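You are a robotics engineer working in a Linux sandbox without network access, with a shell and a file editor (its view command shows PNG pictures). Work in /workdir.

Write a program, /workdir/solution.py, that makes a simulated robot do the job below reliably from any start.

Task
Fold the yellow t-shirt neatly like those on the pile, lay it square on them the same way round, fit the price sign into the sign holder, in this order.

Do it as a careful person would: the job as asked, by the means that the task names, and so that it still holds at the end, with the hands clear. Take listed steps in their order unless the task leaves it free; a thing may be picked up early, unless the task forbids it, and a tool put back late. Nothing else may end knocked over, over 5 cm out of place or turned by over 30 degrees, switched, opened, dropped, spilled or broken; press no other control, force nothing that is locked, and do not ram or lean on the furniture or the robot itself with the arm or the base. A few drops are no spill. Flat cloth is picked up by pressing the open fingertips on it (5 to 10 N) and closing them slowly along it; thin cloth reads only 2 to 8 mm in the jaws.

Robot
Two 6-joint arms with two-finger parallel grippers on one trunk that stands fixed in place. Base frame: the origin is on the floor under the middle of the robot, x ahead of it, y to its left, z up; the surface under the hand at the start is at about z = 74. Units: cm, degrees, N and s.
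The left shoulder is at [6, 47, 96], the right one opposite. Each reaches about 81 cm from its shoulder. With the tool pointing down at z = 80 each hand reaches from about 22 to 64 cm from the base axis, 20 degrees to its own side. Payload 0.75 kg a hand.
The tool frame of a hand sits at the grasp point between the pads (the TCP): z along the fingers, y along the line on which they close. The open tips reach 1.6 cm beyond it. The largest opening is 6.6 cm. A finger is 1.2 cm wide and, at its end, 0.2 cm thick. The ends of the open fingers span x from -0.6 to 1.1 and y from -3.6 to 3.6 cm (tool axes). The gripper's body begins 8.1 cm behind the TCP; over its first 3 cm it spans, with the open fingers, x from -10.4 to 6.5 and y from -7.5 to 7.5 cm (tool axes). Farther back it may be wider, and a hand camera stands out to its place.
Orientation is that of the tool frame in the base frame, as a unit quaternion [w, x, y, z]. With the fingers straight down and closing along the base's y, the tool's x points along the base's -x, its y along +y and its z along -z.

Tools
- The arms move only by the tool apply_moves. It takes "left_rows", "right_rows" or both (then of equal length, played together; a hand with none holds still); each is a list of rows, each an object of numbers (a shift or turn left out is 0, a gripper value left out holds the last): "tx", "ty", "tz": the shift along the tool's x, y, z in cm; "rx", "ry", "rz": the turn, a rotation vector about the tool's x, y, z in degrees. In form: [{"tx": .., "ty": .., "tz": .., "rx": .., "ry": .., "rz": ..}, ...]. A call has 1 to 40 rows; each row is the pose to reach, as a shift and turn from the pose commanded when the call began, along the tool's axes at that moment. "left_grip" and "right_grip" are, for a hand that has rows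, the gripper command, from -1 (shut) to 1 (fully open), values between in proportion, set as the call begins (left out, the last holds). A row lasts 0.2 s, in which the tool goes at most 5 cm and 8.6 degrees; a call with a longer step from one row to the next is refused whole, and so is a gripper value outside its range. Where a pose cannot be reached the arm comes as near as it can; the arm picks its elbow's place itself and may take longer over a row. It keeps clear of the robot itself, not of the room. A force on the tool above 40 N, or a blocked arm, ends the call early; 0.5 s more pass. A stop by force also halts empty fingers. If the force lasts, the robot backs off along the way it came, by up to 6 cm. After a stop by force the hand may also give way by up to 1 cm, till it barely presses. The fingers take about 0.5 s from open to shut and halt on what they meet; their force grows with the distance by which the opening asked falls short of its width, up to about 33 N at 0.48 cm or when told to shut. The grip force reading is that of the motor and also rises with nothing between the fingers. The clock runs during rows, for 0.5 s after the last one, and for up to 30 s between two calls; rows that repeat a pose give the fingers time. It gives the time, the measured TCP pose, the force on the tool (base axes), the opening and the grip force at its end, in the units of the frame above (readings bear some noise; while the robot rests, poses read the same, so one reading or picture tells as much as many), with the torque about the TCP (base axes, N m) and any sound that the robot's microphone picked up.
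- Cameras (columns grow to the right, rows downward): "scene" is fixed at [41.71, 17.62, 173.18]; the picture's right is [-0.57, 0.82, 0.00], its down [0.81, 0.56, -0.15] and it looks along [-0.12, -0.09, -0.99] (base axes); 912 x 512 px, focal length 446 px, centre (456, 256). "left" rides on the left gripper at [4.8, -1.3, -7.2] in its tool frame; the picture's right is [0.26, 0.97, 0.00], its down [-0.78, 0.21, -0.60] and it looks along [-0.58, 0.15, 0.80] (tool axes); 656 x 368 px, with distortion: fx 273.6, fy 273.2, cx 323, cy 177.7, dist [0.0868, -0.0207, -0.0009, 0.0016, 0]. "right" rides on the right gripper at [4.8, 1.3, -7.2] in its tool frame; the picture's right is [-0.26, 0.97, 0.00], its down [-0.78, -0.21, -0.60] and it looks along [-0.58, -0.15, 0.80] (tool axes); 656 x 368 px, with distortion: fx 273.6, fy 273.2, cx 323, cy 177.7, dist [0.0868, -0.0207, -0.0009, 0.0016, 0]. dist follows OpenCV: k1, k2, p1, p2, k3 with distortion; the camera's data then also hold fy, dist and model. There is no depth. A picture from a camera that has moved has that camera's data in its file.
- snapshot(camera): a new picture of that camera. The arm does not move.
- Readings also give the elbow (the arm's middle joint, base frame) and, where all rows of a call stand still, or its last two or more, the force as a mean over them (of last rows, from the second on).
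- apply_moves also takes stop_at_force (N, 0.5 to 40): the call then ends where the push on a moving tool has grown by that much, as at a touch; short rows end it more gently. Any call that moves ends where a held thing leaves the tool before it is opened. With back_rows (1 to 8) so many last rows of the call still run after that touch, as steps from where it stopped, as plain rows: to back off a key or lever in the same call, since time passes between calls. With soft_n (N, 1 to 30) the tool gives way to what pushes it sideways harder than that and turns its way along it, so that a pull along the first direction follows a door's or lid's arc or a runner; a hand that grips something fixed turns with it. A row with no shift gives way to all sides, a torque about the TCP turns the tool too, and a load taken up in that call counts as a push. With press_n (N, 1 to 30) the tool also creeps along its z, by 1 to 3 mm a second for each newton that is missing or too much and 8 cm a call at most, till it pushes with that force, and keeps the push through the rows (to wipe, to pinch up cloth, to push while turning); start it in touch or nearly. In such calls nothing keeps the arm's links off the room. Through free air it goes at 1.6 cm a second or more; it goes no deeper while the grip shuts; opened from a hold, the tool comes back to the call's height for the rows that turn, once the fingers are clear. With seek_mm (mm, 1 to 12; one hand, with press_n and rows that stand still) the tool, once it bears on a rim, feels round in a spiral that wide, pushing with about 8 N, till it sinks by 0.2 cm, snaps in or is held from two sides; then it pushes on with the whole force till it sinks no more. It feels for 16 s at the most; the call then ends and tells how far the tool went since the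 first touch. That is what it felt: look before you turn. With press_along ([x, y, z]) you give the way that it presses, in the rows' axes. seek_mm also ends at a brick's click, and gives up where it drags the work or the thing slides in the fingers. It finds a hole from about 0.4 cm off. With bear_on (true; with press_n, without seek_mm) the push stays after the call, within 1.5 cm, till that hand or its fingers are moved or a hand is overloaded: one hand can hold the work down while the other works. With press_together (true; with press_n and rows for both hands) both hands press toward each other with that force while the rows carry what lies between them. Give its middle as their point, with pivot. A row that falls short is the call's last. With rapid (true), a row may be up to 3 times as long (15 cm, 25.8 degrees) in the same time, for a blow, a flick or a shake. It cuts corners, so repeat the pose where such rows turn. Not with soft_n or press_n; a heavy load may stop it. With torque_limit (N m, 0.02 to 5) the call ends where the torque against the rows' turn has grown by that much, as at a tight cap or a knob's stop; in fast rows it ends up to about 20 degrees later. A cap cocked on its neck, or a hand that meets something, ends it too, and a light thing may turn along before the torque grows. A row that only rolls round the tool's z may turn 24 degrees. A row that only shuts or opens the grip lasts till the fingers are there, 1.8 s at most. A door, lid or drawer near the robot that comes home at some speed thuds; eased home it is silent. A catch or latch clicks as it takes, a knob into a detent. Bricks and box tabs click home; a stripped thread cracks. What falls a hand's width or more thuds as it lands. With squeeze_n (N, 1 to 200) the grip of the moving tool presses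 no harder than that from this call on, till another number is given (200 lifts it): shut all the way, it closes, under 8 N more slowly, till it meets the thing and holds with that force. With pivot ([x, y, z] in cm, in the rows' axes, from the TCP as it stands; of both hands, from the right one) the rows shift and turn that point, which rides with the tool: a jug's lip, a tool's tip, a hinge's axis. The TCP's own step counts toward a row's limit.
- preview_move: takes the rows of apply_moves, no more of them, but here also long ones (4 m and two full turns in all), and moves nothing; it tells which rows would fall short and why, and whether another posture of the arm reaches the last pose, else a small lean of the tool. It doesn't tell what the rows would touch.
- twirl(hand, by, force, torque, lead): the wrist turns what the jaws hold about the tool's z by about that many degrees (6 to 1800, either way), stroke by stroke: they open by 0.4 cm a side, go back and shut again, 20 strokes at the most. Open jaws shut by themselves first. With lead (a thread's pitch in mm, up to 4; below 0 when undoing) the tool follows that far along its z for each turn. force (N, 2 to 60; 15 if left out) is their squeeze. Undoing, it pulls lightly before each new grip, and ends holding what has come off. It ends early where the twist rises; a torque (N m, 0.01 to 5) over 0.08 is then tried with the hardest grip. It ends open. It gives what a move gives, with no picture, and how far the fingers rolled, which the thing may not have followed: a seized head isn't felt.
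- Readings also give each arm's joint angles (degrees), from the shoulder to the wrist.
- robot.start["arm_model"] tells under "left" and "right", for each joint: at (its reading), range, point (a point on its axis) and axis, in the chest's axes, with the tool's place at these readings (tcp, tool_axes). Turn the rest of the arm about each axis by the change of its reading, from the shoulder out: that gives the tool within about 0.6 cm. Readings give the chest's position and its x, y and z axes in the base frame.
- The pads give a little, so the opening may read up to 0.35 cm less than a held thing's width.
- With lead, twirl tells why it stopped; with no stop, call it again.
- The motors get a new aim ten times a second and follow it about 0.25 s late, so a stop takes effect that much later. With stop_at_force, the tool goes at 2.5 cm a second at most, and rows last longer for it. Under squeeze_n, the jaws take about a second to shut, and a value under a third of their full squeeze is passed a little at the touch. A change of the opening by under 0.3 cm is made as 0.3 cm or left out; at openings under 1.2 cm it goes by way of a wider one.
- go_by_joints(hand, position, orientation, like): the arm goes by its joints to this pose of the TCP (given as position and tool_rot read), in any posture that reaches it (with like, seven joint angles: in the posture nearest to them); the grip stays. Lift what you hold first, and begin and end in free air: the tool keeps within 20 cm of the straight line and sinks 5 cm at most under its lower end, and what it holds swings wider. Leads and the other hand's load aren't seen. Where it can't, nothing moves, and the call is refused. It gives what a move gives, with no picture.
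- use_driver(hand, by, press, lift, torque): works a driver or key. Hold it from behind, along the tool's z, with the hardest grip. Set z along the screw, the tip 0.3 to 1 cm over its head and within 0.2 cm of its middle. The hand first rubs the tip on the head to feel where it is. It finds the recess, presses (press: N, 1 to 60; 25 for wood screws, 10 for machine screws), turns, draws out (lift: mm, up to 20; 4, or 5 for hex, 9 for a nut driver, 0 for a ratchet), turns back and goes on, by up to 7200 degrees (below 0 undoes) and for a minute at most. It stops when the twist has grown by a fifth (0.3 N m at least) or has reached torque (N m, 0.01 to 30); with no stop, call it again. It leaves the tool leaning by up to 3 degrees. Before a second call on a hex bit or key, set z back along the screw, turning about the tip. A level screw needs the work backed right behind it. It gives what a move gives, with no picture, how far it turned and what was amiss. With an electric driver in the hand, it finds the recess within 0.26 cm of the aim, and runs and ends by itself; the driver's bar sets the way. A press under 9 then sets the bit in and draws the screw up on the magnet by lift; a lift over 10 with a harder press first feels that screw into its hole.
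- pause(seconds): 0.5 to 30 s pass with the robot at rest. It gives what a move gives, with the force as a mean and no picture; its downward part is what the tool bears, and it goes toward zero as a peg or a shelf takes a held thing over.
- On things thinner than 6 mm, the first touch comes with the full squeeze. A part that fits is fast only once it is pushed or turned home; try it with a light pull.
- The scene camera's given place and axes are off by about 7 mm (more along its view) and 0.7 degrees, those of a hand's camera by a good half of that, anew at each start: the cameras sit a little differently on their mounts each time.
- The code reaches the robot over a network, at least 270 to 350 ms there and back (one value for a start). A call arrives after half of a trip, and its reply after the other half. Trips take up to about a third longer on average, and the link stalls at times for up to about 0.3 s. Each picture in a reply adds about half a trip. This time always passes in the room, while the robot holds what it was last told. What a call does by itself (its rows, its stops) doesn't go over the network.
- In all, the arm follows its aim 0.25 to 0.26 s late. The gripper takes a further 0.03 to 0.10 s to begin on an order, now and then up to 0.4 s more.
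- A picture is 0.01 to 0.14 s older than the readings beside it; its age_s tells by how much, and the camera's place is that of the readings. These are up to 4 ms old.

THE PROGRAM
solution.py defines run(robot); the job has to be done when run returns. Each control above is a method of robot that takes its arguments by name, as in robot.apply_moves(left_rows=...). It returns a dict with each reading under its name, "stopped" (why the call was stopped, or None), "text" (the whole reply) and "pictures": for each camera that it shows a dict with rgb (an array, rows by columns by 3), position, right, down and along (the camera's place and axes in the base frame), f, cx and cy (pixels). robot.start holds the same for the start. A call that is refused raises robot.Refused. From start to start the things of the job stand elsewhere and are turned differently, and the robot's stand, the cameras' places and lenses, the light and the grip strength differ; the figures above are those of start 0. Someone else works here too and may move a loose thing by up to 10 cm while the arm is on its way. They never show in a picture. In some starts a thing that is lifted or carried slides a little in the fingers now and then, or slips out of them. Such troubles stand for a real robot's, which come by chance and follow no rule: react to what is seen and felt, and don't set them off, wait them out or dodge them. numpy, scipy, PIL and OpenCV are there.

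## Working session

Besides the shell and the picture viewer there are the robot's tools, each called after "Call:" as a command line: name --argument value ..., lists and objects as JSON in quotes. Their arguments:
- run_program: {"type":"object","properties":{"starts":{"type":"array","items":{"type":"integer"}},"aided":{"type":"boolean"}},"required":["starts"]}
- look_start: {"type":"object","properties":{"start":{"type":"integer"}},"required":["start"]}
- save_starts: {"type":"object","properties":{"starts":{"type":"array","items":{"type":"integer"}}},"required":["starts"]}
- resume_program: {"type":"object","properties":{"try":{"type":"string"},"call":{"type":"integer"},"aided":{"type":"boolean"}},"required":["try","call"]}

Start 0 reads:
clock: 0.0
left_position: [33.62, 34.5, 110.84]
left_tool_rot: [-0.003, 0.001, 1.0, 0.003]
left_ft_force: [-0.2, 0.2, -0.3]
left_moment: [0.03, -0.03, -0.01]
left_opening: 6.6
left_grip_force: 0.1
left_joint angles: [24.4, -9.8, 0.0, 91.7, -0.1, 98.6, 24.3]
left_elbow: [6.69, 46.72, 126.6]
right_position: [28.9, -1.88, 105.27]
right_tool_rot: [-0.004, -0.002, 1.0, -0.008]
right_ft_force: [0.0, 0.8, 0.7]
right_moment: [0.01, -0.01, 0.02]
right_opening: 6.6
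right_grip_force: 0.1
right_joint angles: [63.1, 34.9, 0.0, 39.5, 0.0, 106.6, 62.8]
right_elbow: [16.01, -27.3, 117.2]
chest position: [0.02, -0.01, 96.0]
chest axes: [[1.0, -0.0004, 0.0], [0.0004, 1.0, 0.0], [0.0, 0.0, 1.0]]
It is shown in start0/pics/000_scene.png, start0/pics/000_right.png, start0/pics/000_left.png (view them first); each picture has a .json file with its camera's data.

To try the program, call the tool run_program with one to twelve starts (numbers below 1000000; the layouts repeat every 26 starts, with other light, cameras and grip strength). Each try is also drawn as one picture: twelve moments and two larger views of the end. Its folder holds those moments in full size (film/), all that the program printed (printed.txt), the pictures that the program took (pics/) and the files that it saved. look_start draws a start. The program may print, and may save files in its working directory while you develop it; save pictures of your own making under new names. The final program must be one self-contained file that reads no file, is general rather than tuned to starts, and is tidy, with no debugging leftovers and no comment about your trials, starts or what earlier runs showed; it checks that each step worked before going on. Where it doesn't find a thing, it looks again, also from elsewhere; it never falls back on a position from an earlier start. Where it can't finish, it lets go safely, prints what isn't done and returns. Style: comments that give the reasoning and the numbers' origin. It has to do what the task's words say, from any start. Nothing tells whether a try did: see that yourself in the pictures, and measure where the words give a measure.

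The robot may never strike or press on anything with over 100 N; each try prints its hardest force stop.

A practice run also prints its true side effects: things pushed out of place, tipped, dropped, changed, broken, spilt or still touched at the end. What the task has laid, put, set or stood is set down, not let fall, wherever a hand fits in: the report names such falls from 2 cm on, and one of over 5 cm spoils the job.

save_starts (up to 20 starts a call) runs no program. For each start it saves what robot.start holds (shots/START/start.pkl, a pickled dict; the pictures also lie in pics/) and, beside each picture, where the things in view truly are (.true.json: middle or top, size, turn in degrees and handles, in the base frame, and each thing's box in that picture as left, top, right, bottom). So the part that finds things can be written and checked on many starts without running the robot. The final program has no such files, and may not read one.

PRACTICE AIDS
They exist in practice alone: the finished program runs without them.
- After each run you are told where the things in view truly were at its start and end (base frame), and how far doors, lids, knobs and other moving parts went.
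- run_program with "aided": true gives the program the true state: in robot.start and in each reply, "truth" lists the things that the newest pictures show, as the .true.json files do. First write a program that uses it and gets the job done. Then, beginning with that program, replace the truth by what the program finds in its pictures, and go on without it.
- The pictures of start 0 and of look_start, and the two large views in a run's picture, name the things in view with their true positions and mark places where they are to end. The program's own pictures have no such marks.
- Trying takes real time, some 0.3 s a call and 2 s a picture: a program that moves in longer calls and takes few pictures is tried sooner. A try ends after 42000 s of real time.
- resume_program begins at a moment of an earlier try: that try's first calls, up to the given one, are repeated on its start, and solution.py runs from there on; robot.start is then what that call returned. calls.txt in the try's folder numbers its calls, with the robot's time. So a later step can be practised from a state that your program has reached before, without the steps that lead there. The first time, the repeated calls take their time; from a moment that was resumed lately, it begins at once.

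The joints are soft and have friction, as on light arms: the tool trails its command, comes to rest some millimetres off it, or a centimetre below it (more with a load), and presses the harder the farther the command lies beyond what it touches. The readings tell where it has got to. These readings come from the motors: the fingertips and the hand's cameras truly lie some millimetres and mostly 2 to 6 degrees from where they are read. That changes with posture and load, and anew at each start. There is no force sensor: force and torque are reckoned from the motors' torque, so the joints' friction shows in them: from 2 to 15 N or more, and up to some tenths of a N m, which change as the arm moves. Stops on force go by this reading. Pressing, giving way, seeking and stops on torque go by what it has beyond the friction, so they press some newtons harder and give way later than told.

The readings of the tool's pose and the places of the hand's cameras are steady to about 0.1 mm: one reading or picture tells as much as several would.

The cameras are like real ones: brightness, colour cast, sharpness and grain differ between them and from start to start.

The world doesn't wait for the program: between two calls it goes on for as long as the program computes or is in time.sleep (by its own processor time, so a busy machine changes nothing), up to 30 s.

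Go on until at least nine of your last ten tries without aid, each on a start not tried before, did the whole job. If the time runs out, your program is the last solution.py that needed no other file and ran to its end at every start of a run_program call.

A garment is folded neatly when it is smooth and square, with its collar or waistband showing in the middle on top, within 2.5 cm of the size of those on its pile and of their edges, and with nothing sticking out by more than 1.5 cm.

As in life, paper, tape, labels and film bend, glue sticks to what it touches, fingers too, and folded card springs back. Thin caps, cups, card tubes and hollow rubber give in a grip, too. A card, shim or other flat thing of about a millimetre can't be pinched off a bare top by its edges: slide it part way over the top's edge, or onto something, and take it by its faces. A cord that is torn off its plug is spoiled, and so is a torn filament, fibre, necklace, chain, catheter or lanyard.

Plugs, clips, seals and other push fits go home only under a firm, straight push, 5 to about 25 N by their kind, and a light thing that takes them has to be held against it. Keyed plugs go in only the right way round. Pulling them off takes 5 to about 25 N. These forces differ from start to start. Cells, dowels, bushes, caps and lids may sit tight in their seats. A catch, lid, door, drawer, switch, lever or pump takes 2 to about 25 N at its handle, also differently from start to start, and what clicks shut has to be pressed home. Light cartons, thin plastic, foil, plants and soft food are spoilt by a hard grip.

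```bash
cd /workdir; ls -laR . | head -50; cat start0/pics/*.json; nproc; free -g; python3 -c "import cv2, scipy, numpy; print(cv2.__version__, scipy.__version__, numpy.__version__)"
```

```text
.:
total 16
drwxr-xr-x  4 agent agent 4096 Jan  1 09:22 .
drwxr-xr-x 22 root  root  4096 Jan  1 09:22 ..
drwxr-xr-x  2 agent agent 4096 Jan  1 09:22 pics
drwxr-xr-x  3 agent agent 4096 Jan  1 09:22 start0

./pics:
total 8
drwxr-xr-x 2 agent agent 4096 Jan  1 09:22 .
drwxr-xr-x 4 agent agent 4096 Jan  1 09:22 ..

./start0:
total 12
drwxr-xr-x 3 agent agent 4096 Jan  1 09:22 .
drwxr-xr-x 4 agent agent 4096 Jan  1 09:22 ..
drwxr-xr-x 2 agent agent 4096 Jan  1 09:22 pics

./start0/pics:
total 1372
drwxr-xr-x 2 agent agent   4096 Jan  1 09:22 .
drwxr-xr-x 3 agent agent   4096 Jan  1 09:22 ..
-rw-r--r-- 1 agent agent    273 Jan  1  1970 000_left.json
-rw-r--r-- 1 agent agent 317618 Jan  1  1970 000_left.png
-rw-r--r-- 1 agent agent    277 Jan  1  1970 000_right.json
-rw-r--r-- 1 agent agent 379683 Jan  1  1970 000_right.png
-rw-r--r-- 1 agent agent    196 Jan  1  1970 000_scene.json
-rw-r--r-- 1 agent agent 683119 Jan  1  1970 000_scene.png
{"position": [28.9, 33.17, 117.97], "right": [-0.2551, 0.9669, 0.0074], "down": [0.7798, 0.2011, 0.5929], "along": [0.5717, 0.157, -0.8053], "f": 273.6, "cx": 323.0, "cy": 177.7, "fy": 273.2, "dist": [0.0868, -0.0207, -0.0009, 0.0016, 0], "model": "radial", "age_s": 0.039}{"position": [24.11, -0.57, 112.53], "right": [0.2526, 0.9675, -0.0156], "down": [0.7804, -0.1942, 0.5943], "along": [0.5719, -0.1622, -0.8041], "f": 273.6, "cx": 323.0, "cy": 177.7, "fy": 273.2, "dist": [0.0868, -0.0207, -0.0009, 0.0016, 0], "model": "radial", "age_s": 0.042}{"position": [41.71, 17.62, 173.18], "right": [-0.5694, 0.8221, 0.0], "down": [0.8126, 0.5628, -0.1514], "along":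 [-0.1245, -0.0862, -0.9885], "f": 446.2, "cx": 456.0, "cy": 256.0, "age_s": 0.125}2
               total        used        free      shared  buff/cache   available
Mem:               3           0           3           0           0           3
Swap:              0           0           0
4.12.0 1.16.1 2.3.5
```

View /workdir/start0/pics/000_scene.png

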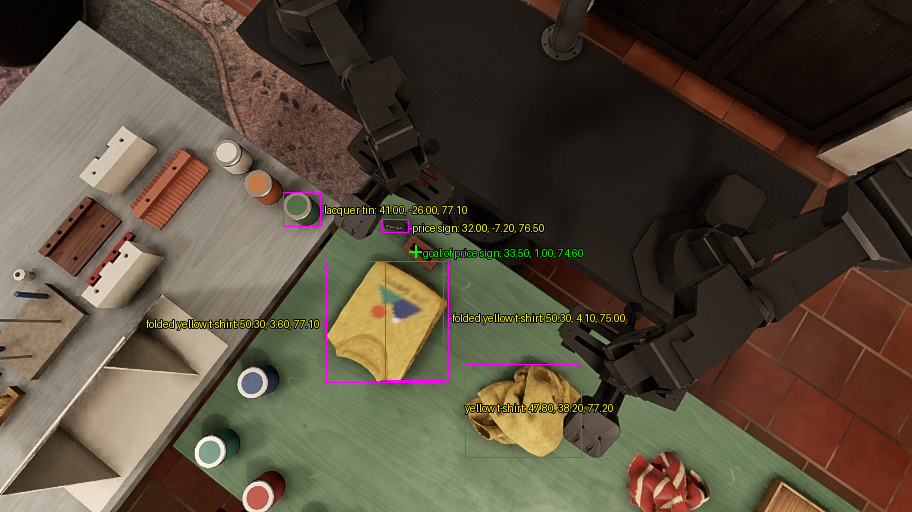

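View /workdir/start0/pics/000_right.png

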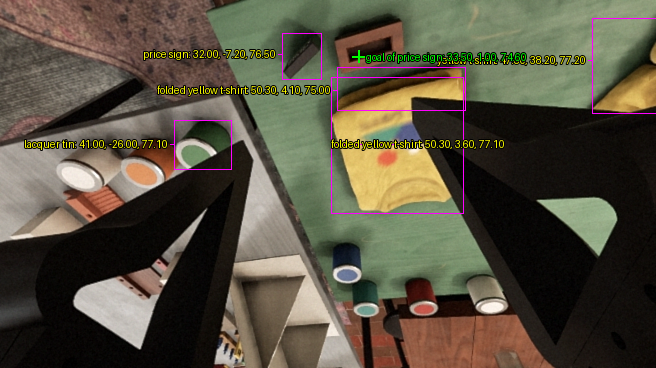

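View /workdir/start0/pics/000_left.png

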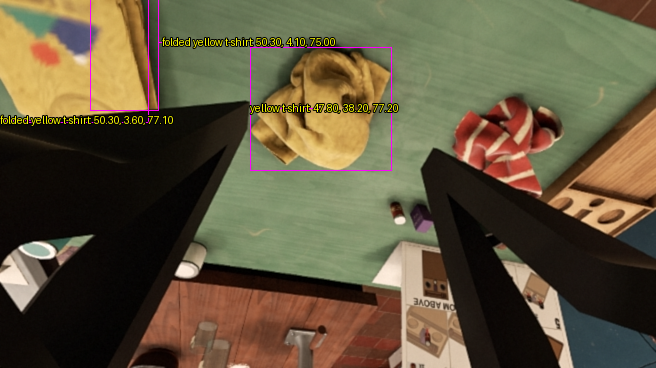

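Call:
save_starts --starts '[0,1,2,3,4,5,6,7,8,9,10,11,12]'

```text
shots/0: start.pkl, pics/000_scene.true.json, pics/000_right.true.json, pics/000_left.true.json
shots/1: start.pkl, pics/000_scene.true.json, pics/000_right.true.json, pics/000_left.true.json
shots/2: start.pkl, pics/000_scene.true.json, pics/000_right.true.json, pics/000_left.true.json
shots/3: start.pkl, pics/000_scene.true.json, pics/000_right.true.json, pics/000_left.true.json
shots/4: start.pkl, pics/000_scene.true.json, pics/000_right.true.json, pics/000_left.true.json
shots/5: start.pkl, pics/000_scene.true.json, pics/000_right.true.json, pics/000_left.true.json
shots/6: start.pkl, pics/000_scene.true.json, pics/000_right.true.json, pics/000_left.true.json
shots/7: start.pkl, pics/000_scene.true.json, pics/000_right.true.json, pics/000_left.true.json
shots/8: start.pkl, pics/000_scene.true.json, pics/000_right.true.json, pics/000_left.true.json
shots/9: start.pkl, pics/000_scene.true.json, pics/000_right.true.json, pics/000_left.true.json
shots/10: start.pkl, pics/000_scene.true.json, pics/000_right.true.json, pics/000_left.true.json
shots/11: start.pkl, pics/000_scene.true.json, pics/000_right.true.json, pics/000_left.true.json
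shots/12: start.pkl, pics/000_scene.true.json, pics/000_right.true.json, pics/000_left.true.json
```

Call:
look_start --start 1

```text
clock: 0.0
left_position: [44.69, 31.31, 101.87]
left_tool_rot: [-0.006, 0.001, 1.0, 0.004]
left_ft_force: [0.7, 0.2, -0.7]
left_moment: [0.0, -0.05, 0.02]
left_opening: 6.6
left_grip_force: 0.0
left_joint angles: [22.1, 12.1, 0.0, 82.2, -0.1, 86.5, 22.0]
left_elbow: [17.2, 42.4, 124.11]
right_position: [35.14, -3.83, 97.47]
right_tool_rot: [-0.004, -0.001, 1.0, -0.007]
right_ft_force: [0.2, 0.4, 0.2]
right_moment: [-0.01, 0.02, -0.01]
right_opening: 6.6
right_grip_force: 0.1
right_joint angles: [56.0, 35.9, 0.0, 52.8, 0.0, 92.2, 55.8]
right_elbow: [18.51, -28.42, 116.79]
chest position: [-0.0, -0.0, 96.0]
chest axes: [[1.0, -0.0004, 0.0], [0.0004, 1.0, 0.0], [0.0, 0.0, 1.0]]
pictures: runs/002_start1/pics/000_scene.png, runs/002_start1/pics/000_right.png, runs/002_start1/pics/000_left.png
```

Call:
save_starts --starts '[13,14,15,16,17,18,19,20,21,22,23,24,25]'

```text
shots/13: start.pkl, pics/000_scene.true.json, pics/000_right.true.json, pics/000_left.true.json
shots/14: start.pkl, pics/000_scene.true.json, pics/000_right.true.json, pics/000_left.true.json
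shots/15: start.pkl, pics/000_scene.true.json, pics/000_right.true.json, pics/000_left.true.json
shots/16: start.pkl, pics/000_scene.true.json, pics/000_right.true.json, pics/000_left.true.json
shots/17: start.pkl, pics/000_scene.true.json, pics/000_right.true.json, pics/000_left.true.json
shots/18: start.pkl, pics/000_scene.true.json, pics/000_right.true.json, pics/000_left.true.json
shots/19: start.pkl, pics/000_scene.true.json, pics/000_right.true.json, pics/000_left.true.json
shots/20: start.pkl, pics/000_scene.true.json, pics/000_right.true.json, pics/000_left.true.json
shots/21: start.pkl, pics/000_scene.true.json, pics/000_right.true.json, pics/000_left.true.json
shots/22: start.pkl, pics/000_scene.true.json, pics/000_right.true.json, pics/000_left.true.json
shots/23: start.pkl, pics/000_scene.true.json, pics/000_right.true.json, pics/000_left.true.json
shots/24: start.pkl, pics/000_scene.true.json, pics/000_right.true.json, pics/000_left.true.json
shots/25: start.pkl, pics/000_scene.true.json, pics/000_right.true.json, pics/000_left.true.json
```

```bash
cd /workdir; ls shots/0 shots/0/pics; cat shots/0/pics/000_scene.true.json; echo; cat shots/0/pics/000_right.true.json; python3 -c "
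import pickle
d=pickle.load(open('shots/0/start.pkl','rb'))
for k,v in d.items():
    if k=='pictures':
        for c,p in v.items(): print(c,{a:(b if a!='rgb' else b.shape) for a,b in p.items()})
    else: print(k,repr(v))
"
```

```text
shots/0:
pics
start.pkl

shots/0/pics:
000_left.json
000_left.png
000_left.true.json
000_right.json
000_right.png
000_right.true.json
000_scene.json
000_scene.png
000_scene.true.json
{"time_s": 0.0, "things": [{"name": "yellow t-shirt", "centre": [47.8, 38.2, 77.2], "corners": [[54.5, 27.4, 74.6], [53.1, 44.3, 79.8], [39.2, 46.8, 74.4], [39.1, 34.4, 75.3]], "top_z": 84.4, "own_corners": [[39.8, 35.8, 74.2], [46.5, 38.4, 74.2], [53.7, 28.5, 74.1], [41.3, 44.9, 74.1]], "lies_open": 0.19, "neck": [55.8, 36.6, 74.5], "box": [465, 364, 581, 457]}, {"name": "price sign", "centre": [32.0, -7.2, 76.5], "size": [5.0, 1.2, 5.0], "yaw": -63.0, "tilt": 0, "foot_top_z": [74.0, 79.0], "box": [382, 219, 408, 232]}, {"name": "sign holder", "top": [33.5, 1.0, 74.6], "size": [5.3, 1.5], "yaw": -90.0}, {"name": "folded yellow t-shirt", "centre": [50.3, 3.6, 77.1], "size": [18.9, 22.9, 2.1], "yaw": -86.0, "tilt": 0, "foot_top_z": [76.1, 78.2], "box": [326, 261, 443, 382]}, {"name": "folded yellow t-shirt", "centre": [50.3, 4.1, 75.0], "size": [18.9, 22.9, 2.1], "yaw": -89.0, "tilt": 0, "foot_top_z": [73.8, 76.2], "box": [385, 261, 448, 380]}, {"name": "lacquer tin", "centre": [41.0, -26.0, 77.1], "size": [6.2, 6.2, 6.2], "yaw": 0.0, "tilt": 0, "foot_top_z": [74.0, 80.2], "box": [283, 192, 320, 226]}]}
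{"time_s": 0.0, "things": [{"name": "yellow t-shirt", "centre": [47.8, 38.2, 77.2], "corners": [[54.5, 27.4, 74.6], [53.1, 44.3, 79.8], [39.2, 46.8, 74.4], [39.1, 34.4, 75.3]], "top_z": 84.4, "own_corners": [[39.8, 35.8, 74.2], [46.5, 38.4, 74.2], [53.7, 28.5, 74.1], [41.3, 44.9, 74.1]], "lies_open": 0.19, "neck": [55.8, 36.6, 74.5], "box": [592, 18, 679, 113]}, {"name": "price sign", "centre": [32.0, -7.2, 76.5], "size": [5.0, 1.2, 5.0], "yaw": -63.0, "tilt": 0, "foot_top_z": [74.0, 79.0], "box": [282, 33, 321, 79]}, {"name": "sign holder", "top": [33.5, 1.0, 74.6], "size": [5.3, 1.5], "yaw": -90.0}, {"name": "folded yellow t-shirt", "centre": [50.3, 3.6, 77.1], "size": [18.9, 22.9, 2.1], "yaw": -86.0, "tilt": 0, "foot_top_z": [76.1, 78.2], "box": [331, 77, 463, 213]}, {"name": "folded yellow t-shirt", "centre": [50.3, 4.1, 75.0], "size": [18.9, 22.9, 2.1], "yaw": -89.0, "tilt": 0, "foot_top_z": [73.8, 76.2], "box": [337, 67, 465, 110]}, {"name": "lacquer tin", "centre": [41.0, -26.0, 77.1], "size": [6.2, 6.2, 6.2], "yaw": 0.0, "tilt": 0, "foot_top_z": [74.0, 80.2], "box": [174, 120, 231, 169]}]}stopped None
text 'clock: 0.0\nleft_position: [33.62, 34.5, 110.84]\nleft_tool_rot: [-0.003, 0.001, 1.0, 0.003]\nleft_ft_force: [-0.2, 0.2, -0.3]\nleft_moment: [0.03, -0.03, -0.01]\nleft_opening: 6.6\nleft_grip_force: 0.1\nleft_joint angles: [24.4, -9.8, 0.0, 91.7, -0.1, 98.6, 24.3]\nleft_elbow: [6.69, 46.72, 126.6]\nright_position: [28.9, -1.88, 105.27]\nright_tool_rot: [-0.004, -0.002, 1.0, -0.008]\nright_ft_force: [0.0, 0.8, 0.7]\nright_moment: [0.01, -0.01, 0.02]\nright_opening: 6.6\nright_grip_force: 0.1\nright_joint angles: [63.1, 34.9, 0.0, 39.5, 0.0, 106.6, 62.8]\nright_elbow: [16.01, -27.3, 117.2]\nchest position: [0.02, -0.01, 96.0]\nchest axes: [[1.0, -0.0004, 0.0], [0.0004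, 1.0, 0.0], [0.0, 0.0, 1.0]]'
clock 0.0
left_position [33.62, 34.5, 110.84]
left_tool_rot [-0.003, 0.001, 1.0, 0.003]
left_ft_force [-0.2, 0.2, -0.3]
left_moment [0.03, -0.03, -0.01]
left_opening 6.6
left_grip_force 0.1
left_joint angles [24.4, -9.8, 0.0, 91.7, -0.1, 98.6, 24.3]
left_elbow [6.69, 46.72, 126.6]
right_position [28.9, -1.88, 105.27]
right_tool_rot [-0.004, -0.002, 1.0, -0.008]
right_ft_force [0.0, 0.8, 0.7]
right_moment [0.01, -0.01, 0.02]
right_opening 6.6
right_grip_force 0.1
right_joint angles [63.1, 34.9, 0.0, 39.5, 0.0, 106.6, 62.8]
right_elbow [16.01, -27.3, 117.2]
chest position [0.02, -0.01, 96.0]
chest axes [[1.0, -0.0004, 0.0], [0.0004, 1.0, 0.0], [0.0, 0.0, 1.0]]
scene {'position': array([ 41.71,  17.62, 173.18]), 'right': array([-0.5694,  0.8221,  0.    ]), 'down': array([ 0.8126,  0.5628, -0.1514]), 'along': array([-0.1245, -0.0862, -0.9885]), 'f': 446.2, 'cx': 456.0, 'cy': 256.0, 'age_s': 0.125, 'rgb': (512, 912, 3)}
right {'position': array([ 24.11,  -0.57, 112.53]), 'right': array([ 0.2526,  0.9675, -0.0156]), 'down': array([ 0.7804, -0.1942,  0.5943]), 'along': array([ 0.5719, -0.1622, -0.8041]), 'f': 273.6, 'cx': 323.0, 'cy': 177.7, 'fy': 273.2, 'dist': array([ 0.0868, -0.0207, -0.0009,  0.0016,  0.    ]), 'model': 'radial', 'age_s': 0.042, 'rgb': (368, 656, 3)}
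left {'position': array([ 28.9 ,  33.17, 117.97]), 'right': array([-0.2551,  0.9669,  0.0074]), 'down': array([0.7798, 0.2011, 0.5929]), 'along': array([ 0.5717,  0.157 , -0.8053]), 'f': 273.6, 'cx': 323.0, 'cy': 177.7, 'fy': 273.2, 'dist': array([ 0.0868, -0.0207, -0.0009,  0.0016,  0.    ]), 'model': 'radial', 'age_s': 0.039, 'rgb': (368, 656, 3)}
arm_model {'left': {'at': [24.42, -9.8, 0.0, 91.67, -0.06, 98.62, 24.3], 'range': [[-175.0, 175.0], [-104.0, 70.0], [0.0, 0.0], [2.0, 178.0], [-175.0, 175.0], [-105.0, 126.0], [-175.0, 175.0]], 'point': [[6.0, 47.0, -4.8], [6.0, 47.0, 0.0], [6.0, 47.0, 0.0], [6.69, 46.69, 30.58], [24.72, 38.5, 33.4], [33.73, 34.41, 34.82], [33.66, 34.46, 24.35]], 'axis': [[0.0, 0.0, -1.0], [0.4134, 0.9106, 0.0], [0.0, 0.0, 0.0], [0.4134, 0.9106, 0.0], [-0.9014, 0.4092, -0.1414], [0.4132, 0.9106, 0.0011], [0.0073, -0.0045, 1.0]], 'slides': [False, False, False, False, False, False, False], 'tcp': [33.6, 34.5, 14.85], 'tool_axes': [[-1.0, 0.001, 0.0065], [0.0011, 1.0, 0.0045], [-0.0065, 0.0045, -1.0]]}, 'right': {'at': [63.08, 34.94, 0.0, 39.45, 0.0, 106.61, 62.83], 'range': [[-175.0, 175.0], [-104.0, 70.0], [0.0, 0.0], [2.0, 178.0], [-175.0, 175.0], [-105.0, 126.0], [-175.0, 175.0]], 'point': [[6.0, -47.0, -4.81], [6.0, -47.0, 0.0], [6.0, -47.0, 0.0], [15.99, -27.33, 21.18], [24.71, -10.15, 26.56], [29.07, -1.56, 29.25], [28.99, -1.73, 18.78]], 'axis': [[0.0, 0.0, 1.0], [-0.8917, 0.4527, 0.0], [0.0, 0.0, 0.0], [-0.8917, 0.4527, 0.0], [0.436, 0.8588, 0.269], [-0.8917, 0.4527, 0.0], [-0.0079, -0.0156, -0.9998]], 'slides': [False, False, False, False, False, False, False], 'tcp': [28.92, -1.87, 9.28], 'tool_axes': [[-1.0, -0.0036, 0.0072], [-0.0037, 0.9999, -0.0156], [-0.0071, -0.0156, -0.9999]]}}
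```

View /workdir/runs/002_start1/pics/000_scene.png

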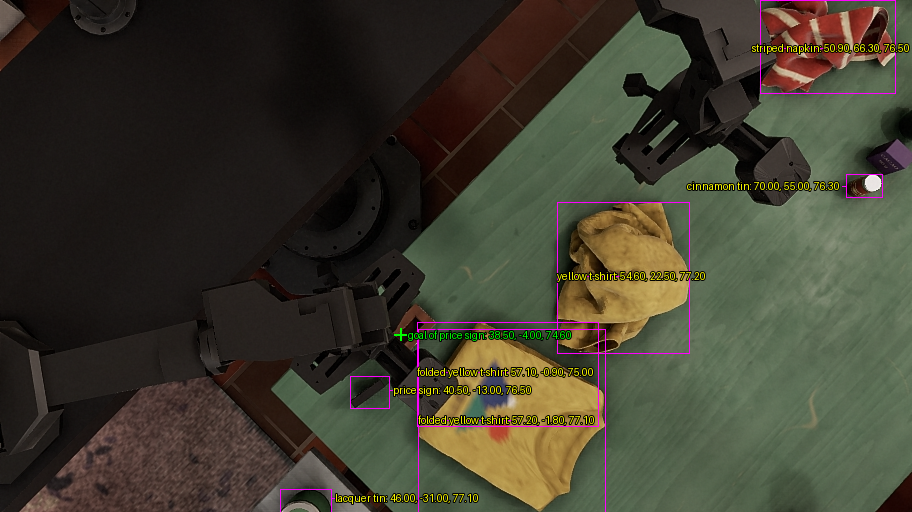

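```bash
cd /workdir; mkdir -p dev view; cat > dev/mont.py <<'E'
import cv2, numpy as np, sys
def montage(ims, cols, w=None, labels=None):
    out=[]
    for i,im in enumerate(ims):
        if isinstance(im,str): im=cv2.imread(im)
        if w: im=cv2.resize(im,(w,int(im.shape[0]*w/im.shape[1])),interpolation=cv2.INTER_AREA)
        im=im.copy()
        if labels: cv2.putText(im,str(labels[i]),(5,18),cv2.FONT_HERSHEY_SIMPLEX,0.6,(255,255,255),2)
        out.append(im)
    H=max(i.shape[0] for i in out); W=max(i.shape[1] for i in out)
    rows=(len(out)+cols-1)//cols
    M=np.zeros((rows*H,cols*W,3),np.uint8)
    for i,im in enumerate(out):
        r,c=divmod(i,cols); M[r*H:r*H+im.shape[0],c*W:c*W+im.shape[1]]=im
    return M
E
python3 -c "
import sys; sys.path.insert(0,'dev')
from mont import *
import json,pickle
cv2.imwrite('view/m1.jpg',montage([f'shots/{i}/pics/000_scene.png' for i in range(12)],3,600,list(range(12))))
cv2.imwrite('view/m2.jpg',montage([f'shots/{i}/pics/000_scene.png' for i in range(12,26)],3,600,list(range(12,26))))
for i in range(26):
    d=pickle.load(open(f'shots/{i}/start.pkl','rb'))
    T={}
    for c in ['scene','left','right']:
        for t in json.load(open(f'shots/{i}/pics/000_{c}.true.json'))['things']:
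            T[(t['name'],tuple(t.get('centre',t.get('top',[]))))]=t
    s=d['pictures']['scene']
    print(i,'cam',s['position'],s['along'],s['f'],d['chest position'])
    for k,t in T.items():
        if 'folded' in k[0] and k[1][2]<76: continue
        if 'tin' in k[0] or 'napkin' in k[0]: continue
        print('    ',k,t.get('size'),t.get('yaw'),t.get('tilt'),t.get('lies_open',''))
"
```

```text
0 cam [ 41.71  17.62 173.18] [-0.1245 -0.0862 -0.9885] 446.2 [0.02, -0.01, 96.0]
     ('yellow t-shirt', (47.8, 38.2, 77.2)) None None None 0.19
     ('price sign', (32.0, -7.2, 76.5)) [5.0, 1.2, 5.0] -63.0 0 
     ('sign holder', (33.5, 1.0, 74.6)) [5.3, 1.5] -90.0 None 
     ('folded yellow t-shirt', (50.3, 3.6, 77.1)) [18.9, 22.9, 2.1] -86.0 0 
1 cam [ 41.36   3.96 173.43] [-0.0514  0.0531 -0.9973] 703.4 [-0.0, -0.0, 96.0]
     ('yellow t-shirt', (54.6, 22.5, 77.2)) None None None 0.19
     ('price sign', (40.5, -13.0, 76.5)) [5.0, 1.2, 5.0] -100.0 0 
     ('sign holder', (38.5, -4.0, 74.6)) [5.3, 1.5] -90.0 None 
     ('folded yellow t-shirt', (57.2, -1.8, 77.1)) [18.9, 22.9, 2.1] -76.0 0 
2 cam [ 11.05 -17.57 169.38] [ 0.2815  0.1881 -0.9409] 504.5 [0.01, -0.0, 96.0]
     ('yellow t-shirt', (53.9, 14.6, 77.2)) None None None 0.19
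     ('price sign', (37.7, -30.6, 76.5)) [5.0, 1.2, 5.0] -76.0 0 
     ('sign holder', (33.5, -19.0, 74.6)) [5.3, 1.5] -90.0 None 
     ('folded yellow t-shirt', (55.6, -19.7, 77.1)) [18.9, 22.9, 2.1] -88.0 0 
3 cam [ 67.55  -0.88 171.07] [-0.3567  0.0037 -0.9342] 663.5 [-0.01, 0.0, 95.98]
     ('yellow t-shirt', (61.9, 24.0, 77.2)) None None None 0.19
     ('price sign', (35.1, -24.3, 76.5)) [5.0, 1.2, 5.0] -67.0 0 
     ('sign holder', (38.5, -14.0, 74.6)) [5.3, 1.5] -90.0 None 
     ('folded yellow t-shirt', (55.4, -16.3, 77.1)) [18.9, 22.9, 2.1] -72.0 0 
4 cam [ 50.12   1.58 175.81] [-0.1654  0.1473 -0.9752] 703.4 [0.0, -0.01, 95.99]
     ('yellow t-shirt', (59.2, 42.2, 77.2)) None None None 0.19
     ('price sign', (39.5, -7.9, 76.5)) [5.0, 1.2, 5.0] -74.0 0 
     ('sign holder', (38.5, 6.0, 74.6)) [5.3, 1.5] -90.0 None 
     ('folded yellow t-shirt', (66.2, 11.5, 77.1)) [18.9, 22.9, 2.1] -86.0 0 
5 cam [ 62.04   0.45 169.79] [-0.2558  0.1758 -0.9506] 703.4 [0.0, 0.01, 96.02]
     ('yellow t-shirt', (53.8, 39.2, 77.2)) None None None 0.19
     ('price sign', (45.0, -11.0, 76.5)) [5.0, 1.2, 5.0] -122.0 0 
     ('sign holder', (38.5, 1.0, 74.6)) [5.3, 1.5] -90.0 None 
     ('folded yellow t-shirt', (58.0, 4.3, 77.1)) [18.9, 22.9, 2.1] -89.0 0 
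6 cam [ 60.76  19.89 167.87] [-0.3222 -0.1518 -0.9344] 522.9 [-0.02, 0.0, 96.0]
     ('yellow t-shirt', (59.9, 24.5, 77.2)) None None None 0.19
     ('price sign', (36.8, -11.0, 76.5)) [5.0, 1.2, 5.0] -74.0 0 
     ('sign holder', (38.5, -4.0, 74.6)) [5.3, 1.5] -90.0 None 
     ('folded yellow t-shirt', (57.5, 2.2, 77.1)) [18.9, 22.9, 2.1] -90.0 0 
7 cam [4.5100e+01 8.0000e-02 1.7398e+02] [-0.1436  0.0303 -0.9892] 703.4 [-0.02, -0.0, 96.01]
     ('yellow t-shirt', (61.1, 19.9, 77.2)) None None None 0.19
     ('price sign', (34.3, -19.8, 76.5)) [5.0, 1.2, 5.0] -118.0 0 
     ('sign holder', (38.5, -14.0, 74.6)) [5.3, 1.5] -90.0 None 
     ('folded yellow t-shirt', (59.7, -13.0, 77.1)) [18.9, 22.9, 2.1] -108.0 0 
8 cam [ 41.84 -20.92 208.93] [-0.1066  0.1777 -0.9783] 703.4 [0.01, 0.01, 96.0]
     ('yellow t-shirt', (55.2, 25.8, 77.2)) None None None 0.19
     ('price sign', (31.2, -22.5, 76.5)) [5.0, 1.2, 5.0] -103.0 0 
     ('sign holder', (33.5, -14.0, 74.6)) [5.3, 1.5] -90.0 None 
     ('folded yellow t-shirt', (50.3, -16.3, 77.1)) [18.9, 22.9, 2.1] -74.0 0 
9 cam [ 61.26   2.73 174.06] [-0.3061  0.0607 -0.9501] 703.4 [-0.01, 0.0, 96.0]
     ('yellow t-shirt', (61.3, 32.9, 77.2)) None None None 0.19
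     ('price sign', (34.7, -17.1, 76.5)) [5.0, 1.2, 5.0] -94.0 0 
     ('sign holder', (38.5, -4.0, 74.6)) [5.3, 1.5] -90.0 None 
     ('folded yellow t-shirt', (59.9, -8.0, 77.1)) [18.9, 22.9, 2.1] -82.0 0 
10 cam [ 68.16  14.73 169.28] [-0.3003 -0.0568 -0.9521] 703.4 [-0.01, 0.0, 96.01]
     ('yellow t-shirt', (62.5, 32.0, 77.2)) None None None 0.19
     ('price sign', (38.0, -10.9, 76.5)) [5.0, 1.2, 5.0] -93.0 0 
     ('sign holder', (38.5, -4.0, 74.6)) [5.3, 1.5] -90.0 None 
     ('folded yellow t-shirt', (55.5, -2.1, 77.1)) [18.9, 22.9, 2.1] -68.0 0 
11 cam [ 44.04  27.9  170.92] [-0.0987 -0.279  -0.9552] 499.1 [-0.0, -0.0, 96.0]
     ('yellow t-shirt', (52.9, 33.4, 77.2)) None None None 0.19
     ('price sign', (38.1, -16.8, 76.5)) [5.0, 1.2, 5.0] -93.0 0 
     ('sign holder', (38.5, -4.0, 74.6)) [5.3, 1.5] -90.0 None 
     ('folded yellow t-shirt', (57.9, -4.0, 77.1)) [18.9, 22.9, 2.1] -88.0 0 
12 cam [ 56.85  20.88 170.37] [-0.247  -0.2033 -0.9475] 520.8 [-0.01, 0.0, 96.0]
     ('yellow t-shirt', (57.2, 28.2, 77.2)) None None None 0.19
     ('price sign', (41.8, -19.0, 76.5)) [5.0, 1.2, 5.0] -71.0 0 
     ('sign holder', (33.5, -9.0, 74.6)) [5.3, 1.5] -90.0 None 
13 cam [ 53.47   4.74 173.3 ] [-0.1617  0.0775 -0.9838] 703.4 [0.0, 0.0, 96.0]
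     ('yellow t-shirt', (61.2, 29.7, 77.2)) None None None 0.19
     ('price sign', (45.5, -14.4, 76.5)) [5.0, 1.2, 5.0] -102.0 0 
     ('sign holder', (38.5, -4.0, 74.6)) [5.3, 1.5] -90.0 None 
     ('folded yellow t-shirt', (59.1, 3.4, 77.1)) [18.9, 22.9, 2.1] -116.0 0 
14 cam [ 65.74  -1.97 169.62] [-0.3499  0.1546 -0.924 ] 703.4 [0.01, 0.01, 95.99]
     ('yellow t-shirt', (52.5, 30.1, 77.2)) None None None 0.19
     ('price sign', (39.0, -18.4, 76.5)) [5.0, 1.2, 5.0] -115.0 0 
     ('sign holder', (38.5, -4.0, 74.6)) [5.3, 1.5] -90.0 None 
     ('folded yellow t-shirt', (59.0, -2.6, 77.1)) [18.9, 22.9, 2.1] -99.0 0 
15 cam [ 79.92   7.38 200.98] [-0.3766  0.037  -0.9256] 703.4 [-0.0, 0.0, 95.99]
     ('yellow t-shirt', (53.2, 30.0, 77.2)) None None None 0.19
     ('price sign', (52.0, -11.2, 76.5)) [5.0, 1.2, 5.0] -58.0 0 
     ('sign holder', (38.5, 1.0, 74.6)) [5.3, 1.5] -90.0 None 
16 cam [ 33.61  28.93 173.02] [-0.0043 -0.2349 -0.972 ] 607.0 [0.0, -0.0, 96.02]
     ('yellow t-shirt', (57.1, 33.7, 77.2)) None None None 0.19
     ('price sign', (32.4, -7.5, 76.5)) [5.0, 1.2, 5.0] -120.0 0 
     ('sign holder', (33.5, 1.0, 74.6)) [5.3, 1.5] -90.0 None 
     ('folded yellow t-shirt', (56.0, -2.8, 77.1)) [18.9, 22.9, 2.1] -91.0 0 
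17 cam [ 64.77  18.88 170.78] [-0.2624 -0.1258 -0.9567] 532.5 [-0.01, -0.01, 96.01]
     ('yellow t-shirt', (64.7, 35.2, 77.2)) None None None 0.19
     ('price sign', (47.5, -8.2, 76.5)) [5.0, 1.2, 5.0] -71.0 0 
     ('sign holder', (43.5, -4.0, 74.6)) [5.3, 1.5] -90.0 None 
     ('folded yellow t-shirt', (65.8, -3.8, 77.1)) [18.9, 22.9, 2.1] -95.0 0 
18 cam [ 57.23  11.   172.71] [-0.2116  0.0045 -0.9774] 703.4 [0.01, 0.01, 96.0]
     ('yellow t-shirt', (56.0, 39.6, 77.2)) None None None 0.19
     ('price sign', (50.3, -12.3, 76.5)) [5.0, 1.2, 5.0] -67.0 0 
     ('sign holder', (43.5, 1.0, 74.6)) [5.3, 1.5] -90.0 None 
     ('folded yellow t-shirt', (65.9, 6.9, 77.1)) [18.9, 22.9, 2.1] -109.0 0 
19 cam [ 31.55 -14.49 205.82] [ 0.019   0.1673 -0.9857] 703.4 [-0.0, -0.0, 95.99]
     ('yellow t-shirt', (60.5, 17.1, 77.2)) None None None 0.19
     ('price sign', (34.6, -15.6, 76.5)) [5.0, 1.2, 5.0] -66.0 0 
     ('sign holder', (38.5, -14.0, 74.6)) [5.3, 1.5] -90.0 None 
     ('folded yellow t-shirt', (57.4, -16.0, 77.1)) [18.9, 22.9, 2.1] -83.0 0 
20 cam [ 42.21  33.24 167.48] [-0.121  -0.3587 -0.9256] 577.3 [0.0, 0.0, 96.01]
     ('yellow t-shirt', (58.6, 23.7, 77.2)) None None None 0.2
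     ('price sign', (40.7, -16.9, 76.5)) [5.0, 1.2, 5.0] -94.0 0 
     ('sign holder', (33.5, -9.0, 74.6)) [5.3, 1.5] -90.0 None 
     ('folded yellow t-shirt', (64.8, -2.3, 77.1)) [18.9, 22.9, 2.1] -73.0 0 
21 cam [ 42.2   30.75 170.88] [-0.0548 -0.2886 -0.9559] 535.8 [0.01, 0.0, 95.99]
     ('yellow t-shirt', (55.0, 35.1, 77.2)) None None None 0.19
     ('price sign', (38.9, -13.5, 76.5)) [5.0, 1.2, 5.0] -66.0 0 
     ('sign holder', (38.5, -4.0, 74.6)) [5.3, 1.5] -90.0 None 
     ('folded yellow t-shirt', (57.0, -1.8, 77.1)) [18.9, 22.9, 2.1] -102.0 0 
22 cam [ 49.12  -6.09 212.28] [-0.1302  0.1029 -0.9861] 703.4 [0.01, -0.01, 96.0]
     ('yellow t-shirt', (62.4, 34.2, 77.2)) None None None 0.19
     ('price sign', (34.7, -16.5, 76.5)) [5.0, 1.2, 5.0] -102.0 0 
     ('sign holder', (38.5, -4.0, 74.6)) [5.3, 1.5] -90.0 None 
     ('folded yellow t-shirt', (60.7, -5.4, 77.1)) [18.9, 22.9, 2.1] -97.0 0 
     ('chocolate pack', (70.0, 60.5, 76.5)) [3.6, 2.4, 5.0] 0.0 0 
23 cam [ 33.53   5.94 172.2 ] [ 0.143   0.0142 -0.9896] 522.8 [0.02, 0.0, 96.01]
     ('yellow t-shirt', (57.9, 29.6, 77.2)) None None None 0.19
     ('price sign', (46.4, -18.3, 76.5)) [5.0, 1.2, 5.0] -68.0 0 
     ('sign holder', (43.5, -9.0, 74.6)) [5.3, 1.5] -90.0 None 
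24 cam [ 39.03  31.15 171.76] [-0.0622 -0.2567 -0.9645] 516.9 [0.01, 0.01, 96.0]
     ('yellow t-shirt', (50.4, 37.1, 77.2)) None None None 0.19
     ('price sign', (44.4, -10.8, 76.5)) [5.0, 1.2, 5.0] -124.0 0 
     ('sign holder', (33.5, 1.0, 74.6)) [5.3, 1.5] -90.0 None 
     ('folded yellow t-shirt', (55.8, 6.0, 77.1)) [18.9, 22.9, 2.1] -88.0 0 
25 cam [ 70.28   6.17 169.78] [-0.3538  0.0232 -0.935 ] 703.4 [-0.03, -0.01, 96.0]
     ('yellow t-shirt', (57.1, 24.5, 77.2)) None None None 0.19
     ('price sign', (46.6, -17.8, 76.5)) [5.0, 1.2, 5.0] -70.0 0 
     ('sign holder', (43.5, -4.0, 74.6)) [5.3, 1.5] -90.0 None 
```

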